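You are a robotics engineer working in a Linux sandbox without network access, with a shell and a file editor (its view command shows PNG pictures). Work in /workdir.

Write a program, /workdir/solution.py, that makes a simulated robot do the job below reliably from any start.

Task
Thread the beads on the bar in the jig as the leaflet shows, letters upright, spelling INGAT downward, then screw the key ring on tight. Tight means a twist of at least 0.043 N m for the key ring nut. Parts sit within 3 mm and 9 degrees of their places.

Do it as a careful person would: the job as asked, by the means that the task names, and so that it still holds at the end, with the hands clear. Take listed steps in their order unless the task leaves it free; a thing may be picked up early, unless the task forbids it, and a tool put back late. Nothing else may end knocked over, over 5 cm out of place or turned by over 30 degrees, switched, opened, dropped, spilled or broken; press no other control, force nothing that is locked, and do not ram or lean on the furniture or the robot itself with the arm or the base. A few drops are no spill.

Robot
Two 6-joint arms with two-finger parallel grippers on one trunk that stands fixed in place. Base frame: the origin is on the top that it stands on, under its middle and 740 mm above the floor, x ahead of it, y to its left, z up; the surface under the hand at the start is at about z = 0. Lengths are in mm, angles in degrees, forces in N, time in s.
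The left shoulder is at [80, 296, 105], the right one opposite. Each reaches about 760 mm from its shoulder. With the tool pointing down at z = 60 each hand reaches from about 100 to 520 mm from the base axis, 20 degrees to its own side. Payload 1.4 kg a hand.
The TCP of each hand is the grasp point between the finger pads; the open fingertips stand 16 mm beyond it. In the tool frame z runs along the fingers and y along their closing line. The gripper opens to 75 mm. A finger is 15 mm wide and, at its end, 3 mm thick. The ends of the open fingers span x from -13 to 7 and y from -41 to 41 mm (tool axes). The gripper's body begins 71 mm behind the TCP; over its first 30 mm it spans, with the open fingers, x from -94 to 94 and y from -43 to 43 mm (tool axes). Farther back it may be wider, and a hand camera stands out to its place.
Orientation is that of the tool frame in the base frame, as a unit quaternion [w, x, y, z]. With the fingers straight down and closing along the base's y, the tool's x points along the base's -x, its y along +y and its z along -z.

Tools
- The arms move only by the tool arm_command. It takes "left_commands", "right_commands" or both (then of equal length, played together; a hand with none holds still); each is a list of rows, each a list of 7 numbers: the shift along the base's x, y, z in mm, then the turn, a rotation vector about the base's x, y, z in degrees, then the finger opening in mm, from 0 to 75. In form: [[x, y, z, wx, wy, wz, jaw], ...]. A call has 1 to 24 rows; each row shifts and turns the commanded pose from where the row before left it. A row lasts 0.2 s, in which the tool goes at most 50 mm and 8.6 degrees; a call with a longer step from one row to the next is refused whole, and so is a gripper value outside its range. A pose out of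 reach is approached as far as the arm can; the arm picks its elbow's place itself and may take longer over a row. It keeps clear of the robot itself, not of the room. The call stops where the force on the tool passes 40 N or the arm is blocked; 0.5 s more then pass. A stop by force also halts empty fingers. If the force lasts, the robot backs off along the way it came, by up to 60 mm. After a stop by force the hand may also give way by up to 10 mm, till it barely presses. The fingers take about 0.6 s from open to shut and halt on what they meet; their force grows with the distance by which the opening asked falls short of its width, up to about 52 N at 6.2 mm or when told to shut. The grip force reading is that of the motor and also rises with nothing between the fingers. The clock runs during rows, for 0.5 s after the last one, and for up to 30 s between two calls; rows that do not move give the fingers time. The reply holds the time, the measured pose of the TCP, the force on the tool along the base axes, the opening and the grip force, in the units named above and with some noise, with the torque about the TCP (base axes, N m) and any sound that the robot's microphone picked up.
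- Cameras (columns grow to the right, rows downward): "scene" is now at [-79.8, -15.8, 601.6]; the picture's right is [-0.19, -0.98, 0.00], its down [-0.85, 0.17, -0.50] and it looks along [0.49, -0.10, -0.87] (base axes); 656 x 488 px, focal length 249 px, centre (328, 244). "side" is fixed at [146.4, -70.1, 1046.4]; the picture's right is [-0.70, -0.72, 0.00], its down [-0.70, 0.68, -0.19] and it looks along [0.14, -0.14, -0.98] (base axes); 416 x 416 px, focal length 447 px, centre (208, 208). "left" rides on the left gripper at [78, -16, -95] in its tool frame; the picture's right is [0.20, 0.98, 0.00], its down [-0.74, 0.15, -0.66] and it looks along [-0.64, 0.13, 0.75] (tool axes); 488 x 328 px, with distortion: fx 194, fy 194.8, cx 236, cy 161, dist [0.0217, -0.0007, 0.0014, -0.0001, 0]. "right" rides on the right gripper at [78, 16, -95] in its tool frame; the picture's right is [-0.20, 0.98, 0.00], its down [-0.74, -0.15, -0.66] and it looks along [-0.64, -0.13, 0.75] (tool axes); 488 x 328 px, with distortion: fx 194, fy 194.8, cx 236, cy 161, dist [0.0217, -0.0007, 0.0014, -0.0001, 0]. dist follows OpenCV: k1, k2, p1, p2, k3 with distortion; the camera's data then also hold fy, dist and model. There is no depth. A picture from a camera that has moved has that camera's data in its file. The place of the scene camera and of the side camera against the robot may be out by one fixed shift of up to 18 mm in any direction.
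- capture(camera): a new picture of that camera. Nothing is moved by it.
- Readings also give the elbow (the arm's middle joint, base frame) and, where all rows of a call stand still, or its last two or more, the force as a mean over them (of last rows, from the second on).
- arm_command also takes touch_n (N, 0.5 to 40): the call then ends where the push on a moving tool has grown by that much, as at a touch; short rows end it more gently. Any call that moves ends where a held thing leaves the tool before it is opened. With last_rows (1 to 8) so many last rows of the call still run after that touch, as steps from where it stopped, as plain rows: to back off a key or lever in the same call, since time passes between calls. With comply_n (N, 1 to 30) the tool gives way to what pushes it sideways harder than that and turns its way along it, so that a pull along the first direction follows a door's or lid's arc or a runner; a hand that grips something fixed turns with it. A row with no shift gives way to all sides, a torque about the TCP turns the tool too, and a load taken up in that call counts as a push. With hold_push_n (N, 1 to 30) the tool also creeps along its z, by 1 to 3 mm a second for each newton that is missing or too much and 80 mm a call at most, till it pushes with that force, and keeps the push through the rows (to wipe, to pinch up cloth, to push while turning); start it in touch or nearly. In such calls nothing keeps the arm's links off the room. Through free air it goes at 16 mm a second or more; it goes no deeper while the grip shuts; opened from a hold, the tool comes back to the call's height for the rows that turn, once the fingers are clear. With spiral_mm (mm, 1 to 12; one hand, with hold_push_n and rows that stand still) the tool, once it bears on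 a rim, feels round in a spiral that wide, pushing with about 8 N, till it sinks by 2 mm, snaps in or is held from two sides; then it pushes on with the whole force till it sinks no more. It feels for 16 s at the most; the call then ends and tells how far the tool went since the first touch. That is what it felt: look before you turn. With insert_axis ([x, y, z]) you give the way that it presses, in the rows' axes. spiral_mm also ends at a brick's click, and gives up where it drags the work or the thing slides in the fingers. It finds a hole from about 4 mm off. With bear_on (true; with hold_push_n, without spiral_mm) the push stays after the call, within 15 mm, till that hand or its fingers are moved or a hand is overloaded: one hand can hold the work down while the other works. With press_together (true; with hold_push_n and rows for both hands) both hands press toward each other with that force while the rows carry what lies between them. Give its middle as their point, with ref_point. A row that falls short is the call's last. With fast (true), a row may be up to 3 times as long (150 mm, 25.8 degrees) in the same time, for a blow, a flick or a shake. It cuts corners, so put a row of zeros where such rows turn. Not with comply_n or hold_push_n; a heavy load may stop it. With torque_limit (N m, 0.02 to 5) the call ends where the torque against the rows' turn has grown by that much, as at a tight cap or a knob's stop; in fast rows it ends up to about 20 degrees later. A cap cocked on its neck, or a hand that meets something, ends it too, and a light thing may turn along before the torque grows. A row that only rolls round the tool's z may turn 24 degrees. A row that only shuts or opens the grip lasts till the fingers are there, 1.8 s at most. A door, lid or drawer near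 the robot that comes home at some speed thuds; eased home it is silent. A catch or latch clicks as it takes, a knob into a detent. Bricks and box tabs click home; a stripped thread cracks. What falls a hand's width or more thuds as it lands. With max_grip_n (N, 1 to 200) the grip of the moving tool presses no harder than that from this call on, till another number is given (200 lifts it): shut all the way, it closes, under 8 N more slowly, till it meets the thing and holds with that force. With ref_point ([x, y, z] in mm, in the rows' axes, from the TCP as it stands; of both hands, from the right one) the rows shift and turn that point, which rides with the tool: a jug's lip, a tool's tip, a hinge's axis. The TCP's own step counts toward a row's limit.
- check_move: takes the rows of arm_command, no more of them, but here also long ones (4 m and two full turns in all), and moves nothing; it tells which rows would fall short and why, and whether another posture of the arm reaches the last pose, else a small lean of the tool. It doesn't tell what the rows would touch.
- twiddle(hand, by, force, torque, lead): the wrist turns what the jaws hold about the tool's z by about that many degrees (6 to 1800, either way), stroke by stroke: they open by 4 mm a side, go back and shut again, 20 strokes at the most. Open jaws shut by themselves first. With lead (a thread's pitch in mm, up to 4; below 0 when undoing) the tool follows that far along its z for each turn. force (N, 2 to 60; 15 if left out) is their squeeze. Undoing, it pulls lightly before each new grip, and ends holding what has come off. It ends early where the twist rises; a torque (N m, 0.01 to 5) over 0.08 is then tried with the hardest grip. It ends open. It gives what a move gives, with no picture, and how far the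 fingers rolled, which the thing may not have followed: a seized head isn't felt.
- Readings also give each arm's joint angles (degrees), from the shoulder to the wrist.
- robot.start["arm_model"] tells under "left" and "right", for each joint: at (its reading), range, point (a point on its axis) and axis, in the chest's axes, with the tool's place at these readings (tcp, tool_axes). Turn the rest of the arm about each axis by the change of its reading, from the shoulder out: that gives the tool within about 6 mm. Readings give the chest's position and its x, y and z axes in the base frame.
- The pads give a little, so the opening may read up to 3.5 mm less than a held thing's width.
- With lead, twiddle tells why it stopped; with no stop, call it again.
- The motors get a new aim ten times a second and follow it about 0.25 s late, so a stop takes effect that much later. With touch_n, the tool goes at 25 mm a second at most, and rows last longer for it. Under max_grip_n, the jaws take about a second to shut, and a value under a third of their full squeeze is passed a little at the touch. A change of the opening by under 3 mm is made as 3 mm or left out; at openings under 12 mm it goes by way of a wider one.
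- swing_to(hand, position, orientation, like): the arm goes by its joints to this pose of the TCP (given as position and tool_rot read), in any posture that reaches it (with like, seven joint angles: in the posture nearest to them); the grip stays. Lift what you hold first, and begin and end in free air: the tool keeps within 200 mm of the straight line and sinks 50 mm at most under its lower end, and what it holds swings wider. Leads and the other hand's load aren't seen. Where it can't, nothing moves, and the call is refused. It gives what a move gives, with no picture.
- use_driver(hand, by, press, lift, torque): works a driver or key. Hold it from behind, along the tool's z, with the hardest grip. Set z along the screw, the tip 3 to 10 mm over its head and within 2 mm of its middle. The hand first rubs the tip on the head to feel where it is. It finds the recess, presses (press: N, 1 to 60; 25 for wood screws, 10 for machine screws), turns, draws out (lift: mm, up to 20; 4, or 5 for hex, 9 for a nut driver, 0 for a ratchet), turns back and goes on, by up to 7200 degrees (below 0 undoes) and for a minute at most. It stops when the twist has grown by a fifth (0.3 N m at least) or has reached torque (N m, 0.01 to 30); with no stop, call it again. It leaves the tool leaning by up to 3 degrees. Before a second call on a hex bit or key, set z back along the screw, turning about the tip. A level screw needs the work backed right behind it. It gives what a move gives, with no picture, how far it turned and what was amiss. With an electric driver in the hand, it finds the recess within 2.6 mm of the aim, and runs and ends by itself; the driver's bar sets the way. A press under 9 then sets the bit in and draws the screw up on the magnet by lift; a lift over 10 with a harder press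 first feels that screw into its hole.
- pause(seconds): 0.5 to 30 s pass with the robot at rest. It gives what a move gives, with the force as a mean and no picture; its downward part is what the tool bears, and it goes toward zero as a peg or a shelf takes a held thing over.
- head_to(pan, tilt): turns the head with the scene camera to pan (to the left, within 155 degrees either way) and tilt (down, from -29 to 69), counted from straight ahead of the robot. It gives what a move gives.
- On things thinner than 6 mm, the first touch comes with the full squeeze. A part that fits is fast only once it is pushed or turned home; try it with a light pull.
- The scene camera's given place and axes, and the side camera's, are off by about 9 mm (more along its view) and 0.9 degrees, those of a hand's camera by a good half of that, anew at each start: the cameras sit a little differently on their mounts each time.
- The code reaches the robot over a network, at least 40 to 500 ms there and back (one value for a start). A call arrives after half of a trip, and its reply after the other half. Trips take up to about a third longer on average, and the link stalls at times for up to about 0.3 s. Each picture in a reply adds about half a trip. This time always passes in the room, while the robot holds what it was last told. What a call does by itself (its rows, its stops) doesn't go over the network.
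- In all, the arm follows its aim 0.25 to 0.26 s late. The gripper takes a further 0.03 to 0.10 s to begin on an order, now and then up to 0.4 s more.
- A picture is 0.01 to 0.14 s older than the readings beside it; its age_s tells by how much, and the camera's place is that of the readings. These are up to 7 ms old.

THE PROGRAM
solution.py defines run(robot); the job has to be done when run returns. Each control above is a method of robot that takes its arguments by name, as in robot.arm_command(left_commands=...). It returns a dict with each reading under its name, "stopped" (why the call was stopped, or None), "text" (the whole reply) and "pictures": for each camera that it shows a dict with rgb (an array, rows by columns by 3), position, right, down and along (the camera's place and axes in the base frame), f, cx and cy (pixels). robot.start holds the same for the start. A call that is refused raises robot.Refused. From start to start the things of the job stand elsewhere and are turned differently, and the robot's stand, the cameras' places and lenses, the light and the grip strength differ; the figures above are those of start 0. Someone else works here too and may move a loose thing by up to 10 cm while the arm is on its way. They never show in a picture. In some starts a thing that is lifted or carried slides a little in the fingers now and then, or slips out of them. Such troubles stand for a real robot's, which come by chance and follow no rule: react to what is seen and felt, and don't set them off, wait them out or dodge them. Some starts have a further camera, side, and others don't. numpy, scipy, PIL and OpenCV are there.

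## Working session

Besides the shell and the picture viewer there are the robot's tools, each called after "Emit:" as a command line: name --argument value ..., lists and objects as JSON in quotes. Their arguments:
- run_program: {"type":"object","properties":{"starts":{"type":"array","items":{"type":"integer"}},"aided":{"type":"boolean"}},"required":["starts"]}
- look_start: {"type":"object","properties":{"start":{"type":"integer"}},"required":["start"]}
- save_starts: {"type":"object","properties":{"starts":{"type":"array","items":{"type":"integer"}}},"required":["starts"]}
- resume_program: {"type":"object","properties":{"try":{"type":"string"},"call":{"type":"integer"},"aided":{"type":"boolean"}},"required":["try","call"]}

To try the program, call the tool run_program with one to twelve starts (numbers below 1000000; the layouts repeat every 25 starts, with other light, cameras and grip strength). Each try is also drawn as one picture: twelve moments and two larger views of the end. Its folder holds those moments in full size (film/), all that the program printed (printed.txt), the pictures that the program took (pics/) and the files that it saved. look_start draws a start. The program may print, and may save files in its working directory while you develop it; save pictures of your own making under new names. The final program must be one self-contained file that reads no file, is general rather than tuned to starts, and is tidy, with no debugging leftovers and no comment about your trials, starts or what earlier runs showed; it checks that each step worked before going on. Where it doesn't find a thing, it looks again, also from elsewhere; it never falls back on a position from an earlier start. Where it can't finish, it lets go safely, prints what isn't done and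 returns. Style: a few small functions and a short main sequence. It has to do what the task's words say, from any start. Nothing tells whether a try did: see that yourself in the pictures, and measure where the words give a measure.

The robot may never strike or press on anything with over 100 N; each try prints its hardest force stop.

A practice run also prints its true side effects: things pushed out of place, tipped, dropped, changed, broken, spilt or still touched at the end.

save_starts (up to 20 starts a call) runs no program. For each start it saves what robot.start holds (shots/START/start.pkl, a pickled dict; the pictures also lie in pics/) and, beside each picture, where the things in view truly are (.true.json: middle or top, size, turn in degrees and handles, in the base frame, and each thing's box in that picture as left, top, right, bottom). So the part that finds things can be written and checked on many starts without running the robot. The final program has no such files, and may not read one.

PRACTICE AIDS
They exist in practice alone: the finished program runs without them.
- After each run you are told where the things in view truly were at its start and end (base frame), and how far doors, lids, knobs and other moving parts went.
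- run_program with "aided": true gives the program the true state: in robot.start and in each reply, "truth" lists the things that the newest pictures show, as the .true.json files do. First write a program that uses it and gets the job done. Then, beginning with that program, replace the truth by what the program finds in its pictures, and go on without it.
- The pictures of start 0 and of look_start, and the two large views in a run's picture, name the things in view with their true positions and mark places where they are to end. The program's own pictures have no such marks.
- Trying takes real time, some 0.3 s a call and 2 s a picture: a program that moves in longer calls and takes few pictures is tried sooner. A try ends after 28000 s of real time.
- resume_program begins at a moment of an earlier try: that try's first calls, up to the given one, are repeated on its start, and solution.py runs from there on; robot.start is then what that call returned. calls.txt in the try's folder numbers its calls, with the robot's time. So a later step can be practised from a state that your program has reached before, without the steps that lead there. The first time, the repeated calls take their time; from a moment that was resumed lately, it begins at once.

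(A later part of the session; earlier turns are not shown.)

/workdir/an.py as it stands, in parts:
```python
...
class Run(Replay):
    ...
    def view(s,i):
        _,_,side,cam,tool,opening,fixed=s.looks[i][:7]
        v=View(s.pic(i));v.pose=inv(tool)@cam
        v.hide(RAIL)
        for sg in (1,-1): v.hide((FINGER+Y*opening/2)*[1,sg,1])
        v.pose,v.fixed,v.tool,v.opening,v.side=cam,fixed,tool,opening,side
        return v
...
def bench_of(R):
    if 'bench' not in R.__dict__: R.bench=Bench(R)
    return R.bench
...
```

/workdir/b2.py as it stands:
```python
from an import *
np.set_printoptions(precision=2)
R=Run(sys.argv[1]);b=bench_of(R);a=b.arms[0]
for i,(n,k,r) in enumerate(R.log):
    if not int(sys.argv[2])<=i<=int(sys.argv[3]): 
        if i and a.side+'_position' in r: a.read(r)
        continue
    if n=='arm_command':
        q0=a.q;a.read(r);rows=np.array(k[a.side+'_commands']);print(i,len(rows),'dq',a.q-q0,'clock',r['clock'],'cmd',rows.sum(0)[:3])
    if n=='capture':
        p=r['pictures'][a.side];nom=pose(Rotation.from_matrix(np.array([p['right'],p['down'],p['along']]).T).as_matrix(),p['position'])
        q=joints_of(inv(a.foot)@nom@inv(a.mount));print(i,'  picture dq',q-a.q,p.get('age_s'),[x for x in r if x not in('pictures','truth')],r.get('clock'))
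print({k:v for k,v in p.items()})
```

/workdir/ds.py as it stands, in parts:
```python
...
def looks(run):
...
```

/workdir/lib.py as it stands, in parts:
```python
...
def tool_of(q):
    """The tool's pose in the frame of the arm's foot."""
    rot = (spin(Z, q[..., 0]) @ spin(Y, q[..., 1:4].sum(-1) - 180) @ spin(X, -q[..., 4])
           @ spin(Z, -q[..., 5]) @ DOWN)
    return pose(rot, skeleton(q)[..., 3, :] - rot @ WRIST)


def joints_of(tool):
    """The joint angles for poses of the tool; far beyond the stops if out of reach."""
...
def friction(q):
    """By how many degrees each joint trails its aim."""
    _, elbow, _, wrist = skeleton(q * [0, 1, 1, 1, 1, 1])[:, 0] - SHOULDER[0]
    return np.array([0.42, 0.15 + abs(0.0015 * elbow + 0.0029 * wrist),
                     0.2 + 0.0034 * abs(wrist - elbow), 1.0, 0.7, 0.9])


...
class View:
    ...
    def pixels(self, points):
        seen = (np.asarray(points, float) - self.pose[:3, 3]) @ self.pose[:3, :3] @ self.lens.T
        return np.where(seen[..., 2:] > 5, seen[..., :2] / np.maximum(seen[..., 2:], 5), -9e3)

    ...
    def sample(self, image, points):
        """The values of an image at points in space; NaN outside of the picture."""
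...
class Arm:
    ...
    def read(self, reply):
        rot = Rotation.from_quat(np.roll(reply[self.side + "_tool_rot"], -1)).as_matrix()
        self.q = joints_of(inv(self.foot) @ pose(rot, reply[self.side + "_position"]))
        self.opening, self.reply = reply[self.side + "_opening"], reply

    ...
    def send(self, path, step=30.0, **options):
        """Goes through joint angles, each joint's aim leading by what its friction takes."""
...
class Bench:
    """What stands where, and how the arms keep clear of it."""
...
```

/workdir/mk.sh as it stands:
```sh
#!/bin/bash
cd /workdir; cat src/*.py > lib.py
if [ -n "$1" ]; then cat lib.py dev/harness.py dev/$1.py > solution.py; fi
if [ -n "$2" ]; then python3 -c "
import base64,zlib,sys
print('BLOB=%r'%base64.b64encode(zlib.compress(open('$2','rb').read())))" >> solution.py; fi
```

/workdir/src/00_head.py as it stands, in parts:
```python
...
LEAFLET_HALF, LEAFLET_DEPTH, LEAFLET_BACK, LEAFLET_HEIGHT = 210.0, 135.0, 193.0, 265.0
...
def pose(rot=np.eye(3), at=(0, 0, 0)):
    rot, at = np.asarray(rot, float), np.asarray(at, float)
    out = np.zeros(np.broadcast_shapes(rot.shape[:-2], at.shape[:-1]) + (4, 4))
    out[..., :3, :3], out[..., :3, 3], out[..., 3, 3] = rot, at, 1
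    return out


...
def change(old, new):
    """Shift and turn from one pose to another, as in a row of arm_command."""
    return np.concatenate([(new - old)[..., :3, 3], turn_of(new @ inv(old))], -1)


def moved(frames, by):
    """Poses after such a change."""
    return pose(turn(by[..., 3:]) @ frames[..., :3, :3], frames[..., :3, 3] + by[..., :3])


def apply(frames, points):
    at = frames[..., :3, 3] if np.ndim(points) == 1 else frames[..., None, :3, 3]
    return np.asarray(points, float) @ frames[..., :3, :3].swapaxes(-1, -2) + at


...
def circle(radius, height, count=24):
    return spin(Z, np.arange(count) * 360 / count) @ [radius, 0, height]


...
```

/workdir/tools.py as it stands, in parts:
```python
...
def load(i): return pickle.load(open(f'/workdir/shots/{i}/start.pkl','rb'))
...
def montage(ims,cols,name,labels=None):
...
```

View /workdir/runs/020_start101/film.png

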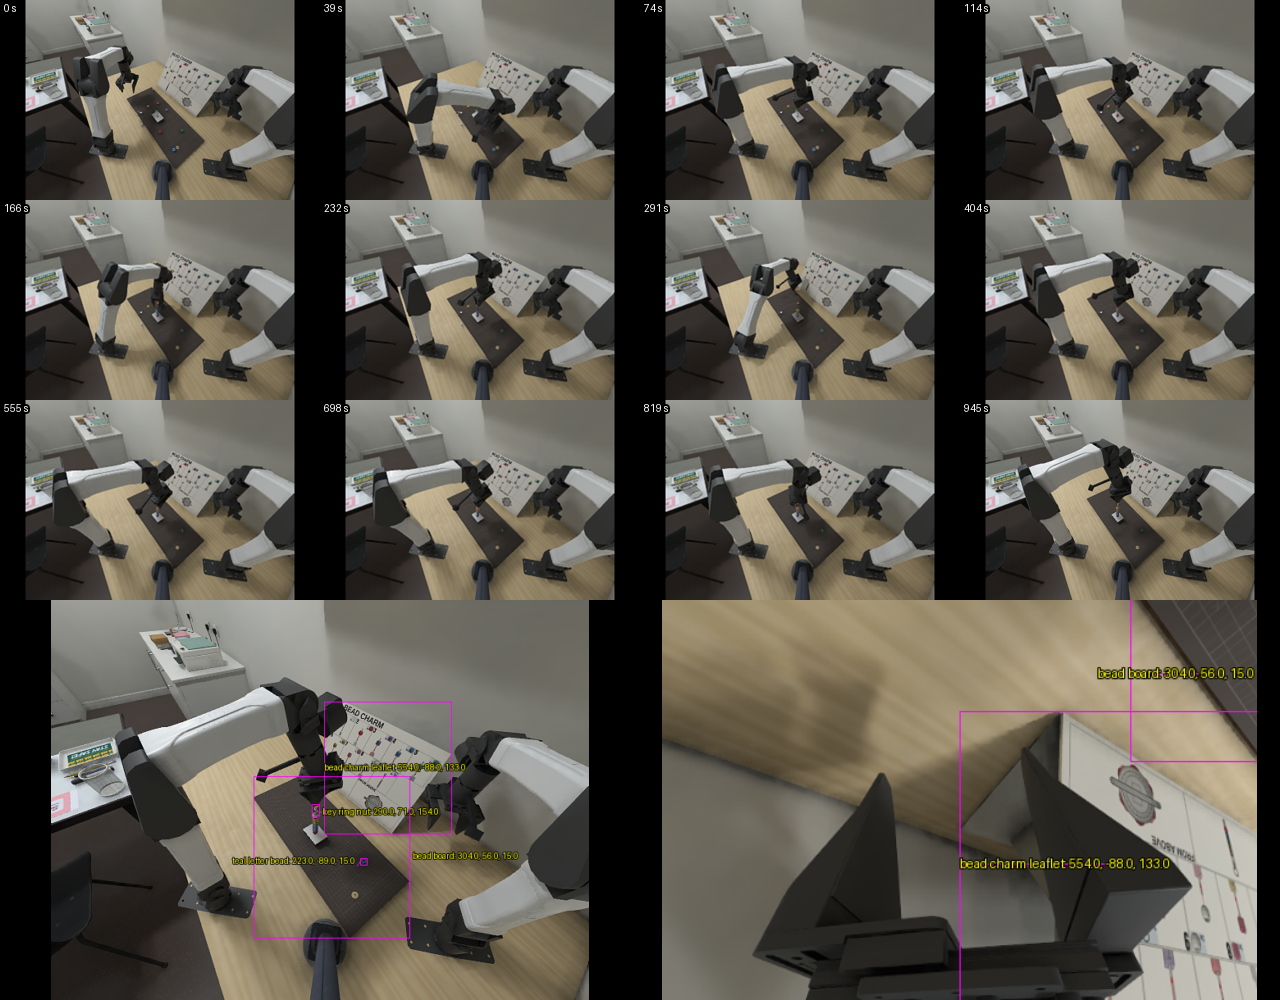

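```bash
cd /workdir; cat runs/020_start101/printed.txt | head -20; tail -5 runs/020_start101/calls.txt; ls runs/020_start101/film; ls tmp | head -50; python3 an.py 020_start101 | head -150
```

```text
The beads are on the bar and the key ring is tight.
calls 535 troubles []
530 936.8 s arm_command
531 940.2 s arm_command
532 941.4 s pause
533 942.7 s arm_command
534 944.8 s arm_command
00_0s.png
01_39s.png
02_74s.png
03_114s.png
04_166s.png
05_232s.png
06_291s.png
07_404s.png
08_555s.png
09_698s.png
10_819s.png
11_945s.png
005_start2.pkl
005_start7.pkl
005_start9.pkl
a.png
m.png
m0.png
m1.png
m2.png
19-19F locate key ring True [-95.5 -89.3  14.8] e[ 0.   0.  -0.2] tilt 90/90 dyaw 0 
19-19F locate red bead True [ 88.4 -64.8  15. ] e[-0.7  0.2  0. ] tilt 0/0 dyaw 1 
19-19F locate purple bead True [-12.   65.3  15. ] e[-0.  -0.4  0. ] tilt 0/0 dyaw 1 
19-19F locate blue bead True [211.6 -64.8  15. ] e[-0.5  0.2  0. ] tilt 0/0 dyaw 1 
19-19F locate green bead True [-45.3   0.1  15. ] e[-0.7 -0.6  0. ] tilt 0/0 dyaw 2 
19-19F locate yellow bead True [-112.4  -22.3   15. ] e[-0.7  0.3  0. ] tilt 0/0 dyaw -1 
19-19F locate pink bead True [-237.4  105.8   15. ] e[-0.5 -1.   0. ] tilt 0/0 dyaw 3 
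19-19F locate white bead True [ -20.5 -129.4    8.4] e[0.  0.  0.4] tilt 90/80 dyaw -0 
19-19F locate orange bead True [-95.4  50.3  15. ] e[-0.6 -0.6  0. ] tilt 0/0 dyaw 5 
19-19F locate teal bead True [159.8  45.3  15. ] e[-0.  0. -0.] tilt 0/0 dyaw 3 
0-19F survey  
21-21F examine red bead True [ 88.9 -64.8  15. ] e[-0.2  0.2  0. ] tilt 0/0 dyaw -0 
19-21F find red bead None [ 88.9 -64.8  15. ] e[-0.2  0.2  0. ] tilt 0/0 dyaw -0 
21-21F best_plan ease 8.0 threads True jaw 30.0 
23-23F examine red bead True [ 88.9 -64.8  15. ] e[-0.2  0.2  0. ] tilt 0/0 dyaw -0 
21-23F approach red bead True [ 88.9 -64.8  15. ] e[-0.2  0.2  0. ] tilt 0/0 dyaw -0 
24-25F spot red bead e[-0.2  0.2  0. ] tilt 0/0 dyaw -0 
23-28 take opening 15.6 
29-30F spot red bead e[0. 0. 0.] tilt 0/0 dyaw 1 
29-30F check_load 2.1 held [-0.7 -0.  13.3] e[-0.3  0.2 -0. ] tilt 0/0 dyaw 1 
41-42F spot red bead e[-0.3  0.7 -0.5] tilt 2/2 dyaw 1 
41-42F check_load 0.0 held [-0.7 -0.  13.3] e[-0.3  0.7 -0.5] tilt 2/2 dyaw 1 
50-51F spot red bead e[ 0.   0.  -0.1] tilt 2/2 dyaw 1 
50-51F check_load 0.0 held [-0.7 -0.  13.3] e[ 0.   0.  -0.1] tilt 2/2 dyaw 1 
28-53 thread  
19-53 bring_on_bar  
55-55F examine purple bead True [-12.4  65.1  15. ] e[-0.4 -0.6 -0. ] tilt 0/0 dyaw 1 
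53-55F find purple bead None [-12.4  65.1  15. ] e[-0.4 -0.6 -0. ] tilt 0/0 dyaw 1 
55-55F best_plan ease 8.0 threads True jaw 27.0 
57-57F examine purple bead True [-12.4  65.1  15. ] e[-0.4 -0.6 -0. ] tilt 0/0 dyaw 1 
55-57F approach purple bead True [-12.4  65.1  15. ] e[-0.4 -0.6 -0. ] tilt 0/0 dyaw 1 
58-59F spot purple bead e[-0.4 -0.6 -0. ] tilt 0/0 dyaw 1 
57-73 take opening 13.6 
74-75F spot purple bead e[-0.2 -0.5 -0.2] tilt 1/1 dyaw 1 
74-75F check_load 0.0 held [ 0.8  0.  11.9] e[-0.2 -0.5 -0.2] tilt 1/1 dyaw 1 
76-77F spot purple bead e[-1.   0.   0.2] tilt 3/3 dyaw 1 
76-77F check_load 0.0 held [ 0.8  0.  11.9] e[-1.   0.   0.2] tilt 3/3 dyaw 1 
84-85F spot purple bead e[-0.6 -0.5  0.3] tilt 3/3 dyaw 1 
84-85F check_load 0.0 held [ 0.8  0.  11.9] e[-0.6 -0.5  0.3] tilt 3/3 dyaw 1 
73-87 thread  
53-87 bring_on_bar  
89-89F examine blue bead True [211.6 -64.8  15. ] e[-0.5  0.2  0. ] tilt 0/0 dyaw 1 
87-89F find blue bead None [211.6 -64.8  15. ] e[-0.5  0.2  0. ] tilt 0/0 dyaw 1 
89-89F best_plan ease 6.2 threads True jaw 27.0 
91-91F examine blue bead True [211.6 -64.8  15. ] e[-0.5  0.2  0. ] tilt 0/0 dyaw 1 
89-91F approach blue bead True [211.6 -64.8  15. ] e[-0.5  0.2  0. ] tilt 0/0 dyaw 1 
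92-93F spot blue bead e[-0.5  0.2  0. ] tilt 0/0 dyaw 1 
91-107 take opening 13.6 
108-109F spot blue bead e[0. 0. 0.] tilt 1/2 dyaw 2 
108-109F check_load 3.1 held [10.1 -0.  12.2] e[ 0. -0. -0.] tilt 1/2 dyaw 2 
114-115F spot blue bead e[ 0.4  0.1 -0.4] tilt 1/1 dyaw 2 
114-115F check_load 0.0 held [10.1 -0.  12.2] e[ 0.4  0.1 -0.4] tilt 1/1 dyaw 2 
122-123F spot blue bead e[ 0.5 -0.8 -0.6] tilt 2/2 dyaw 1 
122-123F check_load 0.0 held [10.1 -0.  12.2] e[ 0.5 -0.8 -0.6] tilt 2/2 dyaw 1 
107-125 thread  
87-125 bring_on_bar  
127-127F examine green bead True [-45.3   0.3  15. ] e[-0.1  0.3  0. ] tilt 0/0 dyaw 7 
125-127F find green bead None [-45.3   0.3  15. ] e[-0.1  0.3  0. ] tilt 0/0 dyaw 7 
127-127F best_plan ease 7.0 threads False jaw 25.931640677113943 
129-129F examine green bead True [-45.3   0.3  15. ] e[-0.1  0.3  0. ] tilt 0/0 dyaw 7 
127-129F approach green bead True [-45.3   0.3  15. ] e[-0.1  0.3  0. ] tilt 0/0 dyaw 7 
130-131F spot green bead e[-0.1  0.3  0. ] tilt 0/0 dyaw 7 
129-138 take opening 13.9 
139-140F spot green bead e[ 0. -0.  0.] tilt 1/2 dyaw -18 
139-140F check_load 2.1 held [ 2.2 -0.  13. ] e[ 0.4 -0.1  0. ] tilt 1/2 dyaw -18 
138-146 set_down  
148-148F examine green bead True [-201.3  -52.2   15. ] e[0.3 0.8 0. ] tilt 0/0 dyaw 0 
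146-148F find green bead None [-201.3  -52.2   15. ] e[0.3 0.8 0. ] tilt 0/0 dyaw 0 
148-148F best_plan ease 7.2 threads True jaw 27.0 
150-150F examine green bead True [-201.3  -52.2   15. ] e[0.3 0.8 0. ] tilt 0/0 dyaw 0 
148-150F approach green bead True [-201.3  -52.2   15. ] e[0.3 0.8 0. ] tilt 0/0 dyaw 0 
151-152F spot green bead e[0.3 0.8 0. ] tilt 0/0 dyaw 0 
150-165 take opening 13.9 
166-167F spot green bead e[ 0.2 -0.8 -0.6] tilt 1/1 dyaw -1 
166-167F check_load 0.0 held [ 1.  -0.  13.7] e[ 0.2 -0.8 -0.6] tilt 1/1 dyaw -1 
173-174F spot green bead e[ 0.4 -0.4 -0.1] tilt 2/3 dyaw -1 
173-174F check_load 0.0 held [ 1.  -0.  13.7] e[ 0.4 -0.4 -0.1] tilt 2/3 dyaw -1 
185-186F spot green bead e[ 0.1 -0.6 -0. ] tilt 5/5 dyaw -0 
185-186F check_load 0.0 held [ 1.  -0.  13.7] e[ 0.1 -0.6 -0. ] tilt 5/5 dyaw -0 
165-188 thread  
125-188 bring_on_bar  
190-190F examine yellow bead True [-112.2  -22.7   15. ] e[0.3 0.6 0. ] tilt 0/0 dyaw -0 
188-190F find yellow bead None [-112.2  -22.7   15. ] e[0.3 0.6 0. ] tilt 0/0 dyaw -0 
190-190F best_plan ease 8.0 threads True jaw 27.0 
192-192F examine yellow bead True [-112.2  -22.7   15. ] e[0.3 0.6 0. ] tilt 0/0 dyaw -0 
190-192F approach yellow bead True [-112.2  -22.7   15. ] e[0.3 0.6 0. ] tilt 0/0 dyaw -0 
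193-194F spot yellow bead e[0.3 0.6 0. ] tilt 0/0 dyaw -0 
192-197 take opening 13.9 
198-199F spot yellow bead e[0. 0. 0.] tilt 1/0 dyaw -0 
198-199F check_load 2.7 held [-0.3 -0.  11.2] e[-0.2  0.  -0. ] tilt 1/0 dyaw -0 
205-206F spot yellow bead e[0.5 0.6 0.5] tilt 3/3 dyaw 0 
205-206F check_load 0.0 held [-0.3 -0.  11.2] e[0.5 0.6 0.5] tilt 3/3 dyaw 0 
215-216F spot yellow bead e[0.2 0.9 0.6] tilt 2/2 dyaw 0 
215-216F check_load 0.0 held [-0.3 -0.  11.2] e[0.2 0.9 0.6] tilt 2/2 dyaw 0 
197-218 thread  
188-218 bring_on_bar  
220-220F examine pink bead True [-237.4  105.8   15. ] e[ 0.2 -0.3  0. ] tilt 0/0 dyaw 3 
218-220F find pink bead None [-237.4  105.8   15. ] e[ 0.2 -0.3  0. ] tilt 0/0 dyaw 3 
220-220F best_plan ease 8.0 threads True jaw 27.0 
222-222F examine pink bead True [-237.4  105.8   15. ] e[ 0.2 -0.3  0. ] tilt 0/0 dyaw 3 
220-222F approach pink bead True [-237.4  105.8   15. ] e[ 0.2 -0.3  0. ] tilt 0/0 dyaw 3 
223-224F spot pink bead e[ 0.2 -0.3  0. ] tilt 0/0 dyaw 3 
222-228 take opening 13.9 
229-230F spot pink bead e[0. 0. 0.] tilt 0/0 dyaw 1 
229-230F check_load 2.2 held [-0.9 -0.  12.2] e[ 0.3 -0.   0. ] tilt 0/0 dyaw 1 
231-232F spot pink bead e[-0.1  0.1 -0. ] tilt 3/2 dyaw 1 
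231-232F check_load 0.0 held [-0.9 -0.  12.2] e[-0.1  0.1 -0. ] tilt 3/2 dyaw 1 
239-240F spot pink bead e[ 0.2 -0.5  0. ] tilt 2/2 dyaw 1 
239-240F check_load 0.0 held [-0.9 -0.  12.2] e[ 0.2 -0.5  0. ] tilt 2/2 dyaw 1 
228-242 thread  
218-242 bring_on_bar  
244-244F examine white bead True [ -21.2 -130.1    8.4] e[0.  0.  0.4] tilt 90/80 dyaw -0 
242-244F find white bead None [ -21.2 -130.1    8.4] e[0.  0.  0.4] tilt 90/80 dyaw -0 
244-244F best_plan ease 8.0 threads False jaw 30.0 
246-246F examine white bead True [ -21.2 -130.1    8.4] e[0.  0.  0.4] tilt 90/80 dyaw -0 
244-246F approach white bead True [ -21.2 -130.1    8.4] e[0.  0.  0.4] tilt 90/80 dyaw -0 
247-248F spot white bead e[0.  0.  0.4] tilt 90/80 dyaw -0 
246-253 take opening 15.0 
254-255F spot white bead e[ 0. -0.  0.] tilt 89/88 dyaw 3 
254-255F check_load 3.4 held [-2.6 -0.  12.6] e[-0.3  0.2 -0. ] tilt 89/88 dyaw 3 
253-260 set_down  
262-262F examine white bead True [-143.5  -20.5   16.4] e[0.  0.  0.4] tilt 90/80 dyaw 0 
260-262F find white bead None [-143.5  -20.5   16.4] e[0.  0.  0.4] tilt 90/80 dyaw 0 
262-262F best_plan ease 7.9 threads False jaw 30.0 
264-264F examine white bead True [-143.5  -20.5   16.4] e[0.  0.  0.4] tilt 90/80 dyaw 0 
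262-264F approach white bead True [-143.5  -20.5   16.4] e[0.  0.  0.4] tilt 90/80 dyaw 0 
265-266F spot white bead e[0.  0.  0.4] tilt 90/80 dyaw 0 
264-271 take opening 15.3 
273-274F spot white bead e[0.5 0.6 0.9] tilt 6/156 dyaw 23 
273-274F check_load 0.0 held [ 0.6 -0.  12.2] e[0.5 0.6 0.9] tilt 6/156 dyaw 23 
271-280 set_down  
282-282F examine white bead True [-213.5  -33.9   15. ] e[0. 0. 0.] tilt 0/180 dyaw 30 
280-282F find white bead None [-213.5  -33.9   15. ] e[0. 0. 0.] tilt 0/180 dyaw 30 
282-282F best_plan ease 8.0 threads True jaw 30.0 
284-284F examine white bead True [-213.5  -33.9   15. ] e[0. 0. 0.] tilt 0/180 dyaw 30 
282-284F approach white bead True [-213.5  -33.9   15. ] e[0. 0. 0.] tilt 0/180 dyaw 30 
285-286F spot white bead e[0. 0. 0.] tilt 0/180 dyaw 30 
284-300 take opening 15.3 
301-302F spot white bead e[-0.1 -0.4  0.8] tilt 0/180 dyaw 29 
301-302F check_load 0.0 held [ 0.7  0.  11.7] e[-0.1 -0.4  0.8] tilt 0/180 dyaw 29 
314-315F spot white bead e[-0.2 -0.3  1. ] tilt 3/177 dyaw 29 
314-315F check_load 0.0 held [ 0.7  0.  11.7] e[-0.2 -0.3  1. ] tilt 3/177 dyaw 29 
333-334F spot white bead e[0.6 0.1 1.1] tilt 2/177 dyaw 29 
333-334F check_load 0.0 held [ 0.7  0.  11.7] e[0.6 0.1 1.1] tilt 2/177 dyaw 29 
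300-336 thread  
242-336 bring_on_bar  
338-338F examine key ring True [-96.9 -89.3  14.8] e[ 0.   0.  -0.2] tilt 90/90 dyaw 0 
336-338F find key ring None [-96.9 -89.3  14.8] e[ 0.   0.  -0.2] tilt 90/90 dyaw 0 
338-338F best_plan ease 8.0 threads False jaw 27.0 
341-341u examine key ring True [-96.9 -89.3  14.8] e[ 0.   0.  -0.2] tilt 90/90 dyaw 0 
```

```bash
cd /workdir; cat > l1.py <<'E'
from an import *
import glob
best=[]
for run in ['020_start101','020_start102','020_start108','020_start114','019_start10']:
    R=Run(run);b=bench_of(R)
    t=R.T[0]['bead charm leaflet'] if 'bead charm leaflet' in R.T[0] else None
    W,H=840,600
    u,v=np.meshgrid(np.linspace(-210,210,W),np.linspace(1,0,H))
    P=apply(b.leaflet,np.stack([u,v*LEAFLET_DEPTH,v*LEAFLET_HEIGHT],-1).reshape(-1,3))
    for i in R.looks:
        if not R.looks[i][6]: continue
        vv=R.view(i);c=apply(b.leaflet,[[x,s*135,s*265] for x in(-200,0,200) for s in (0.05,.3,.6,.95)]);px=vv.pixels(c)
        ok=((px>0)&(px<[488,328])).all(1)
        hid=vv.hidden[px[ok,1].astype(int),px[ok,0].astype(int)].sum()
        best.append((ok.sum()-hid,run,i))
best.sort(reverse=True);print(best[:8])
ims=[]
for _,run,i in best[:40:10]:
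    R=Run(run);b=bench_of(R);vv=R.view(i)
    P=apply(b.leaflet,np.stack([u,v*LEAFLET_DEPTH,v*LEAFLET_HEIGHT],-1).reshape(-1,3))
    ims.append(np.nan_to_num(vv.sample(vv.rgb,P)).reshape(H,W,3).astype(np.uint8))
montage(ims,2,'m')
E
python3 l1.py
```

```text
[(np.int64(9), '020_start108', 345), (np.int64(9), '020_start108', 313), (np.int64(8), '020_start114', 132), (np.int64(7), '020_start108', 326), (np.int64(7), '020_start102', 115), (np.int64(7), '019_start10', 2), (np.int64(6), '020_start114', 457), (np.int64(6), '020_start114', 169)]
```

View /workdir/tmp/m.png

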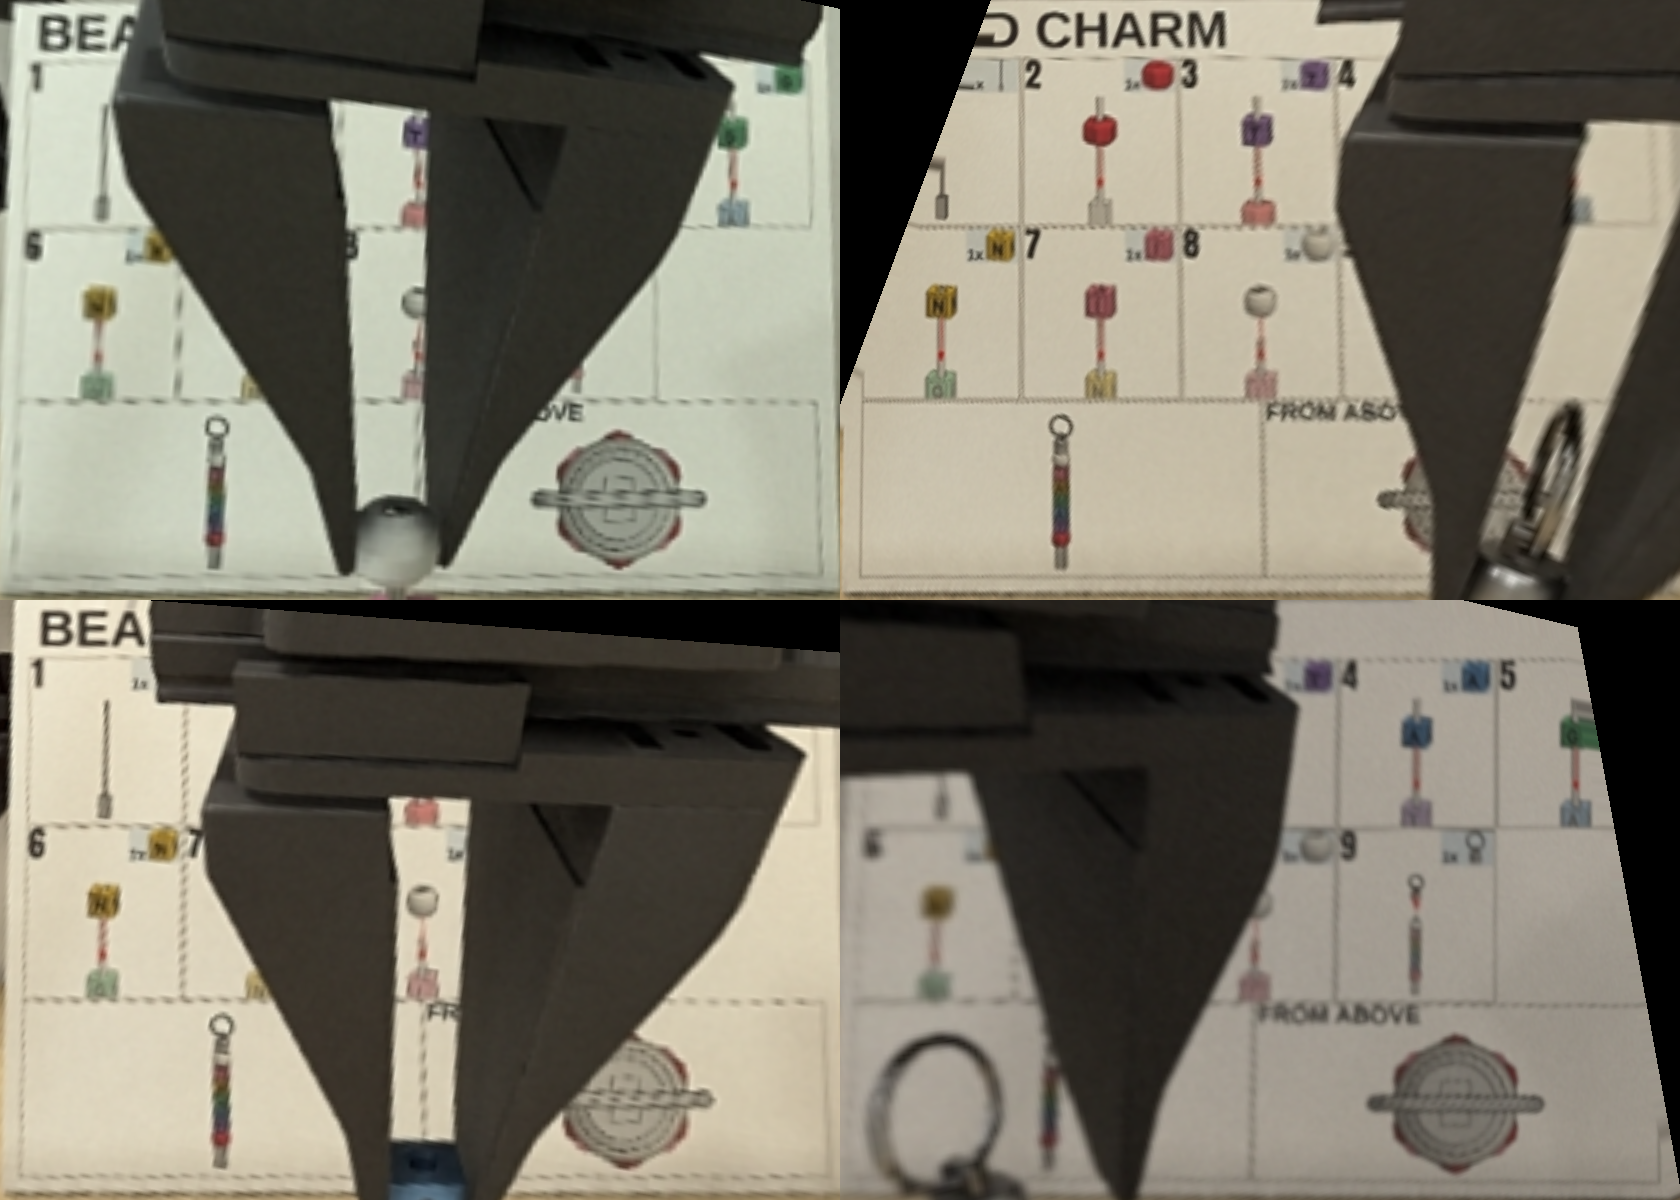

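```bash
cd /workdir; python3 b2.py 020_start101 91 109; python3 b2.py 020_start101 57 75 | head -24
```

```text
91   picture dq [ 0.12  0.02  0.08 -0.13  0.   -0.27] 0.031 ['stopped', 'text', 'taken'] None
92 4 dq [-0.15  1.57  5.04 -6.51  0.15 -0.5 ] clock 128.1 cmd [ -3.85   1.37 -44.72]
93   picture dq [ 0.09  0.04  0.12 -0.32 -0.03 -0.  ] 0.032 ['stopped', 'text', 'taken'] None
94 1 dq [ 0.01 -0.    2.78 -3.03 -0.03  0.34] clock 129.3 cmd [ 1.26  0.91 -8.73]
95 1 dq [-0.06  0.07 -0.07 -0.01  0.06  0.51] clock 130.3 cmd [ 0.37 -2.77  0.25]
96 1 dq [0. 0. 0. 0. 0. 0.] clock 131.2 cmd [ 0.05 -0.41  0.04]
97 1 dq [ 0.02  0.   -0.01 -0.    0.03  0.18] clock 132.1 cmd [ 0.08 -0.63  0.06]
98 1 dq [ 0.07 -0.05  0.07 -0.11  0.07 -0.19] clock 133.0 cmd [-0.9  -1.33  0.13]
99 1 dq [-0.05  0.02 -0.03  0.02 -0.02 -0.12] clock 133.9 cmd [-0.01 -1.66  0.17]
100 1 dq [ 0.   -0.03  0.01  0.02  0.    0.  ] clock 134.8 cmd [ 0.3  -2.21  0.24]
101 1 dq [ 0.01  0.03 -0.01 -0.02  0.    0.01] clock 135.7 cmd [ 0.39 -2.93  0.32]
102 1 dq [-0.    0.02 -0.03  0.01 -0.   -0.  ] clock 136.6 cmd [ 0.38 -2.83  0.31]
103 1 dq [ 0.   -0.11  0.14 -0.19 -0.01 -0.09] clock 137.4 cmd [ 0.36 -2.73  0.29]
104 1 dq [-0.    0.03  0.01 -3.41 -0.03 -0.12] clock 138.3 cmd [-0.17  1.25 -0.13]
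105 2 dq [ 0.05 -0.35 -0.04  0.16  0.07 -0.13] clock 139.4 cmd [-1.16  8.67 14.31]
106 2 dq [ 0.01 -0.14  0.05  0.57 -0.04 -0.15] clock 141.5 cmd [0. 0. 0.]
107 6 dq [ 0.4  -2.17 -6.77  7.95  0.01  0.48] clock 143.4 cmd [ 7.34 -9.61 50.22]
108 13 dq [ 36.66  -5.08 -18.09  23.06   1.33   8.3 ] clock 146.9 cmd [186.32 124.92 103.86]
109   picture dq [0.14 0.03 0.06 0.4  0.2  0.09] 0.041 ['stopped', 'text', 'taken'] None
{'position': array([218.1, 127.7, 243.7]), 'right': array([ 0.61,  0.79, -0.06]), 'down': array([ 0.42, -0.26,  0.87]), 'along': array([ 0.67, -0.56, -0.49]), 'f': 194.0, 'cx': 236.0, 'cy': 161.0, 'fy': 194.8, 'dist': array([ 0.02, -0.  ,  0.  , -0.  ,  0.  ]), 'model': 'radial', 'age_s': 0.041}
57   picture dq [ 0.02  0.08 -0.04 -0.07 -0.02  0.41] 0.021 ['stopped', 'text', 'taken'] None
58 5 dq [-0.13  0.45  6.53 -7.19  0.25  0.57] clock 87.6 cmd [ -1.72   1.57 -52.35]
59   picture dq [ 0.06  0.23 -0.24 -0.26 -0.08 -0.04] 0.041 ['stopped', 'text', 'taken'] None
60 1 dq [ 0.18  0.15  2.31 -2.23 -0.09 -0.05] clock 89.2 cmd [  1.39   4.28 -10.49]
61 1 dq [ 0.03 -0.15  0.25  0.    0.22  1.81] clock 90.0 cmd [-2.15 -5.67  0.17]
62 1 dq [ 0.06  0.05 -0.08 -0.06  0.1  -0.99] clock 90.9 cmd [-0.64  0.6  -0.01]
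63 1 dq [-0.01  0.09 -0.14  0.32  0.12  1.54] clock 91.8 cmd [ 2.48 -2.33  0.06]
64 1 dq [ 0.09  0.04 -0.08 -0.05  0.09 -1.07] clock 92.7 cmd [-3.08  2.87 -0.06]
65 1 dq [-0.04 -0.1   0.17  0.04  0.06  1.48] clock 93.6 cmd [ 2.4  -2.27  0.04]
66 1 dq [ 0.02 -0.03  0.05 -0.28  0.12 -1.37] clock 94.5 cmd [-2.12  2.01 -0.04]
67 1 dq [ 0.03  0.05 -0.1   0.31  0.13  1.42] clock 95.4 cmd [ 2.33 -2.21  0.04]
68 1 dq [-0.06  0.02 -0.02 -0.22 -0.28 -1.44] clock 96.3 cmd [-0.    4.09 -0.14]
69 1 dq [ 0.1  -0.04  0.08  0.1   0.18  1.21] clock 97.2 cmd [ 2.26 -2.14  0.03]
70 1 dq [-0.07 -0.02  0.03 -0.26 -0.12 -1.25] clock 98.1 cmd [-1.5   1.43 -0.02]
71 1 dq [ 0.09  0.06 -0.1   0.24  0.12  1.  ] clock 99.0 cmd [ 2.18 -2.06  0.03]
72 2 dq [-0.04  0.07 -0.11  0.46  0.01  1.06] clock 101.1 cmd [0. 0. 0.]
73 6 dq [ 0.03 -1.2  -7.36  7.96 -0.07  0.46] clock 103.0 cmd [ 0.55 -0.5  69.51]
74 20 dq [ -2.76 -23.16   6.79   1.58 -16.37 -88.04] clock 107.8 cmd [-76.7   58.08  83.7 ]
75   picture dq [ 0.05  0.12 -0.12  0.24 -0.23 -0.78] 0.044 ['stopped', 'text', 'taken'] None
{'position': array([212.5, 134.4, 246.4]), 'right': array([ 0.61,  0.79, -0.05]), 'down': array([ 0.45, -0.3 ,  0.84]), 'along': array([ 0.65, -0.53, -0.54]), 'f': 194.0, 'cx': 236.0, 'cy': 161.0, 'fy': 194.8, 'dist': array([ 0.02, -0.  ,  0.  , -0.  ,  0.  ]), 'model': 'radial', 'age_s': 0.044}
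```

```bash
cd /workdir; cat > b3.py <<'E'
from an import *
np.set_printoptions(precision=2)
def data(run):
    R=Run(run);b=bench_of(R);a=b.arms[0];cmd=tool_of(a.q);out=[];q0=a.q;ok=0
    for i,(n,k,r) in enumerate(R.log):
        if not i: continue
        if n=='arm_command' and a.side+'_commands' in k:
            rows=np.array(k[a.side+'_commands']);prev=joints_of(cmd);path=[]
            for row in rows: cmd=moved(cmd,row[:6]);path.append(joints_of(cmd))
            q0=a.q;a.read(r)
            if r['stopped'] or 'out of reach' in r['text']: cmd=tool_of(a.q);ok+=1
            out.append(dict(i=i,kind='m',aim=joints_of(cmd),daim=joints_of(cmd)-prev,q=a.q,dq=a.q-q0,seg=ok,n=len(rows),clock=r['clock']))
        if n=='capture' and a.side in r['pictures']:
            p=r['pictures'][a.side];nom=pose(Rotation.from_matrix(np.array([p['right'],p['down'],p['along']]).T).as_matrix(),p['position'])
            q=joints_of(inv(a.foot)@nom@inv(a.mount));out.append(dict(i=i,kind='p',aim=joints_of(cmd),q=q,dq=q-a.q,seg=ok));a.q=q
    return out
if __name__=='__main__':
    import glob
    D={}
    for run in sorted(glob.glob('runs/020_*'))+['runs/019_start10','runs/019_start7']:
        run=run[5:];d=D[run]=data(run)
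        rec=[(m['aim']-p['q'],m['aim']-m['q'],np.sign(m['dq'])*(abs(m['dq'])>2),friction(p['q'])) for m,p in zip(d,d[1:]) if m['kind']=='m' and p['kind']=='p' and m['seg']==0]
        e,e0,w,f=map(np.array,zip(*rec));s=run[-3:]+' n%d '%len(e)
        for j in range(6):
            up_,dn=e[w[:,j]>0,j],e[w[:,j]<0,j]
            if len(up_)>1 and len(dn)>1: s+=f"| f{(up_.mean()-dn.mean())/2:.2f}/{(e0[w[:,j]>0,j].mean()-e0[w[:,j]<0,j].mean())/2:.2f} o{(up_.mean()+dn.mean())/2:+.2f} s{np.r_[up_-up_.mean(),dn-dn.mean()].std():.2f} "
        print(s)
    pickle.dump(D,open('tmp/b3.pkl','wb'))
E
python3 b3.py
```

```text
100 n28 | f0.38/0.42 o+0.01 s0.14 | f0.83/0.88 o+0.23 s0.64 | f0.78/0.84 o-0.10 s0.53 | f0.71/1.06 o-0.03 s0.22 | f0.71/1.01 o+0.02 s0.13 | f0.57/0.90 o-0.00 s0.11 
101 n94 | f0.11/0.12 o+0.16 s0.37 | f1.09/1.09 o+0.00 s0.61 | f1.03/1.05 o+0.16 s0.50 | f0.72/0.97 o-0.45 s0.24 | f0.81/0.92 o+0.18 s0.30 | f0.62/1.07 o+0.23 s0.52 
102 n95 | f0.39/0.43 o-0.13 s0.31 | f0.92/0.93 o+0.10 s0.54 | f0.72/0.76 o+0.01 s0.47 | f0.70/0.99 o-0.41 s0.55 | f0.85/1.04 o+0.09 s0.19 | f0.92/1.43 o-0.12 s0.35 
103 n35 | f0.33/0.34 o+0.03 s0.17 | f1.22/1.22 o-0.22 s0.38 | f0.89/0.92 o-0.02 s0.52 | f0.78/1.04 o+0.11 s0.27 | f0.71/0.88 o+0.18 s0.34 | f0.83/1.27 o-0.04 s0.19 
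104 n95 | f0.48/0.49 o-0.15 s0.25 | f1.17/1.19 o-0.29 s0.42 | f0.98/1.05 o+0.59 s0.60 | f0.79/1.09 o-0.41 s0.83 | f0.81/1.13 o-0.02 s0.30 | f0.79/1.28 o-0.21 s0.36 
105 n22 | f0.36/62.79 o-0.02 s0.20 | f1.11/-61.23 o-0.23 s0.88 | f0.68/63.34 o+0.02 s0.83 | f0.97/-81.96 o-0.13 s0.25 | f0.64/-54.72 o-0.13 s0.40 | f0.76/84.26 o+0.04 s0.18 
106 n34 | f0.45/0.45 o+0.02 s0.16 | f1.13/1.22 o-0.15 s0.37 | f1.01/1.07 o-0.17 s0.45 | f0.85/1.02 o-0.05 s0.29 | f0.82/0.91 o-0.02 s0.18 | f0.91/1.11 o+0.06 s0.17 
108 n85 | f0.16/0.18 o+0.51 s0.44 | f0.68/0.74 o-0.36 s0.95 | f0.82/0.93 o+0.01 s0.49 | f0.90/1.12 o+0.11 s0.41 | f0.85/0.96 o+0.24 s0.24 | f0.65/1.00 o+0.49 s0.63 
109 n12 | f0.44/0.44 o+0.01 s0.08 | f1.38/1.34 o-0.01 s0.33 | f1.10/1.07 o-0.26 s0.26 | f0.76/0.87 o+0.10 s0.59 | f0.67/0.78 o+0.21 s0.40 | f0.91/1.12 o-0.11 s0.17 
112 n37 | f0.37/0.37 o-0.12 s0.19 | f0.82/0.92 o-0.05 s0.49 | f1.04/1.15 o-0.07 s0.33 | f0.88/1.09 o-0.12 s0.39 | f0.85/1.02 o-0.03 s0.21 | f0.83/1.19 o-0.25 s0.23 
114 n108 | f0.43/0.45 o+0.13 s0.22 | f0.95/1.01 o+0.39 s0.65 | f1.00/1.04 o-0.30 s0.51 | f0.88/1.09 o-0.22 s0.36 | f0.86/0.94 o-0.15 s0.32 | f0.93/1.37 o+0.01 s0.42 
115 n89 | f0.14/0.15 o+0.37 s0.56 | f0.81/0.87 o-0.43 s0.85 | f0.52/0.54 o+0.85 s1.02 | f0.66/0.87 o-0.70 s0.60 | f0.82/0.98 o+0.03 s0.33 | f0.75/1.18 o+0.22 s0.51 
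t10 n94 | f0.37/0.41 o-0.12 s0.30 | f0.80/0.82 o+0.70 s0.66 | f1.04/1.05 o-0.42 s0.38 | f1.06/1.21 o-0.26 s0.58 | f0.96/1.05 o-0.08 s0.20 | f0.86/1.08 o-0.02 s0.40 
rt7 n133 | f0.40/0.44 o+0.25 s0.22 | f1.07/1.12 o+0.06 s0.68 | f0.82/0.92 o-0.15 s0.74 | f0.85/1.10 o-0.07 s0.57 | f0.99/1.16 o+0.13 s0.38 | f0.80/1.23 o+0.32 s0.30 
```

```bash
cd /workdir; cat > b4.py <<'E'
import pickle,numpy as np,cv2,sys
D=pickle.load(open('tmp/b3.pkl','rb'))
runs=sys.argv[1:];W=700;im=np.full((6*130,W*len(runs),3),255,np.uint8)
for k,run in enumerate(runs):
    d=D[run];n=d[-1]['i']
    for j in range(6):
        y0=j*130+65
        for v in(-1,0,1): cv2.line(im,(k*W,y0+v*25),(k*W+W-10,y0+v*25),(200,200,200) if v else (0,0,0))
        for m in d:
            if m['kind']=='m':
                e=(m['aim']-m['q'])[j];c=(0,0,255) if m['dq'][j]>0.3 else (255,0,0) if m['dq'][j]<-0.3 else (170,170,170)
                cv2.circle(im,(k*W+int(m['i']/n*(W-10)),int(y0-25*np.clip(e,-2.5,2.5))),2,c,-1)
        for a,b in zip(d,d[1:]):
            if a['seg']!=b['seg']: x=k*W+int(b['i']/n*(W-10));cv2.line(im,(x,y0-60),(x,y0+60),(0,200,0))
cv2.imwrite('tmp/m.png',im)
E
python3 b4.py 020_start101 020_start108
```

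```text
(no output)
```

View /workdir/tmp/m.png

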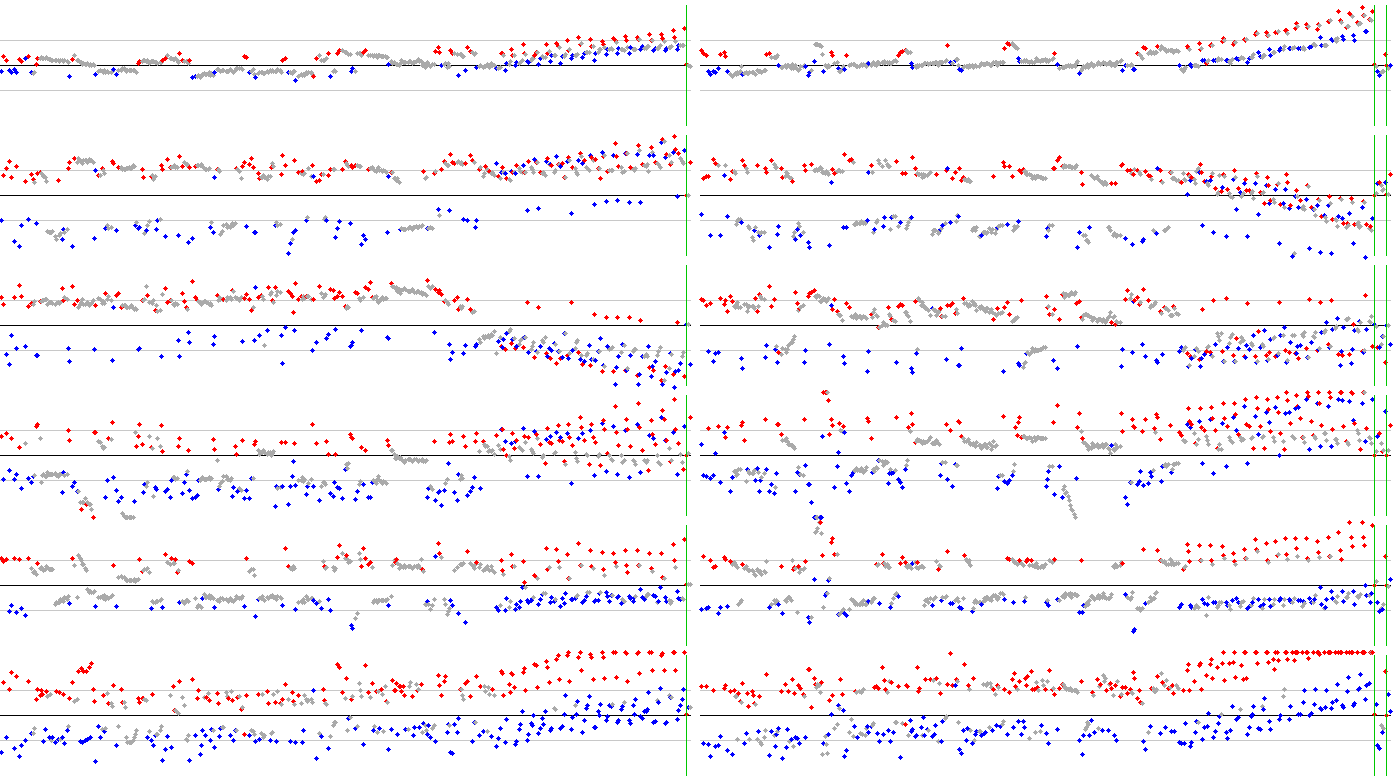

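```bash
cd /workdir; cat > dev/e12.py <<'E'
def main(robot):
    b=Bench(robot);a=b.arms[0];rng=np.random.default_rng(1);out=[]
    q0=a.q.copy();a.send([q0+[0,-3,-3,3,0,0]]);cmd=tool_of(q0)
    for n,k,r in robot.log[1:]:
        for row in k[a.side+'_commands']: cmd=moved(cmd,np.array(row[:6]))
    aim=joints_of(cmd);way=np.ones(6)
    for t in range(70):
        if t%7==0: way=-way;step=way*rng.uniform(1.0,2.6,6)*[.5,1,1,1,1,1]
        else: step=way*rng.choice([0,.1,.2,.3,.5,.8],6)
        row=change(tool_of(aim),tool_of(aim+step));aim=aim+step
        a.read(robot.arm_command(**{a.side+'_commands':[list(row/2)+[75.]]+[list(change(moved(tool_of(aim-step),row/2),tool_of(aim)))+[75.]]}));qs=[a.q];ts=[a.reply['clock']]
        for _ in range(3):
            a.read(robot.pause(seconds=0.5));qs.append(a.q);ts.append(a.reply['clock'])
        out.append((aim,step,np.array(qs),ts))
    pickle.dump(out,open('creep.pkl','wb'))
E
./mk.sh e12
```

```text
(no output)
```

Emit:
run_program --starts '[101,108]' --aided true

```text
start 101: the program ran to its end; ended at 331 s after 281 calls; force stops 0; side effects: none; picture: runs/021_start101/film.png
truly, at the start (base frame, mm): red flower bead middle [195.0, 40.0, 15.0], turned 168.0 degrees; purple letter bead middle [359.0, 19.0, 15.0], turned 51.0 degrees; blue letter bead middle [108.0, -47.0, 15.0], turned 106.0 degrees; green letter bead middle [336.0, 88.0, 15.0], turned 99.0 degrees; yellow letter bead middle [367.0, 152.0, 15.0], turned -144.0 degrees; pink letter bead middle [547.0, 149.0, 15.0], turned -63.0 degrees; white round bead middle [227.0, 163.0, 8.0], turned 75.0 degrees; key ring nut middle [306.0, 200.0, 15.0], turned -169.0 degrees; orange letter bead middle [407.0, 88.0, 15.0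], turned -138.0 degrees; teal letter bead middle [223.0, -88.0, 15.0], turned -145.0 degrees; charm bar middle [290.0, 71.0, 76.0], turned -135.0 degrees; bead board middle [304.0, 57.0, 15.0], turned -135.0 degrees; bead charm leaflet middle [554.0, -88.0, 133.0], turned -131.0 degrees
truly, at the end (base frame, mm): red flower bead middle [195.0, 40.0, 15.0], turned 168.0 degrees; purple letter bead middle [359.0, 19.0, 15.0], turned 51.0 degrees; blue letter bead middle [108.0, -47.0, 15.0], turned 106.0 degrees; green letter bead middle [336.0, 88.0, 15.0], turned 99.0 degrees; yellow letter bead middle [367.0, 152.0, 15.0], turned -144.0 degrees; pink letter bead middle [547.0, 149.0, 15.0], turned -63.0 degrees; white round bead middle [227.0, 163.0, 8.0], turned 75.0 degrees; key ring nut middle [306.0, 200.0, 15.0], turned -169.0 degrees; teal letter bead middle [223.0, -88.0, 15.0], turned -145.0 degrees; orange letter bead middle [407.0, 88.0, 15.0], turned -138.0 degrees; charm bar middle [290.0, 71.0, 76.0], turned -135.0 degrees; bead board middle [304.0, 57.0, 15.0], turned -135.0 degrees; bead charm leaflet middle [554.0, -88.0, 133.0], turned -131.0 degrees

start 108: the program ran to its end; ended at 309 s after 281 calls; force stops 0; side effects: none; picture: runs/021_start108/film.png
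truly, at the start (base frame, mm): red flower bead middle [289.0, -175.0, 15.0], turned 107.0 degrees; purple letter bead middle [397.0, -76.0, 15.0], turned -136.0 degrees; blue letter bead middle [459.0, -482.0, 7.0], turned -149.0 degrees; green letter bead middle [134.0, -36.0, 15.0], turned -87.0 degrees; yellow letter bead middle [255.0, -154.0, 15.0], turned 28.0 degrees; pink letter bead middle [229.0, -81.0, 15.0], turned 174.0 degrees; white round bead middle [389.0, -13.0, 7.0], turned 68.0 degrees; key ring nut middle [507.0, -419.0, 15.0], turned -98.0 degrees; charm bar middle [354.0, -205.0, 76.0], turned -45.0 degrees; teal letter bead middle [513.0, -272.0, 15.0], turned -55.0 degrees; bead board middle [368.0, -191.0, 15.0], turned -45.0 degrees; orange letter bead middle [336.0, -88.0, 15.0], turned -48.0 degrees; bead charm leaflet middle [523.0, 12.0, 133.0], turned -41.0 degrees
truly, at the end (base frame, mm): red flower bead middle [289.0, -175.0, 15.0], turned 107.0 degrees; purple letter bead middle [397.0, -76.0, 15.0], turned -136.0 degrees; blue letter bead middle [459.0, -482.0, 7.0], turned -149.0 degrees; green letter bead middle [134.0, -36.0, 15.0], turned -87.0 degrees; yellow letter bead middle [255.0, -154.0, 15.0], turned 28.0 degrees; pink letter bead middle [229.0, -81.0, 15.0], turned 174.0 degrees; white round bead middle [389.0, -13.0, 7.0], turned 68.0 degrees; key ring nut middle [507.0, -419.0, 15.0], turned -98.0 degrees; charm bar middle [354.0, -205.0, 76.0], turned -45.0 degrees; teal letter bead middle [513.0, -272.0, 15.0], turned -55.0 degrees; bead board middle [368.0, -191.0, 15.0], turned -45.0 degrees; orange letter bead middle [336.0, -88.0, 15.0], turned -48.0 degrees; bead charm leaflet middle [523.0, 12.0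, 133.0], turned -41.0 degrees
```

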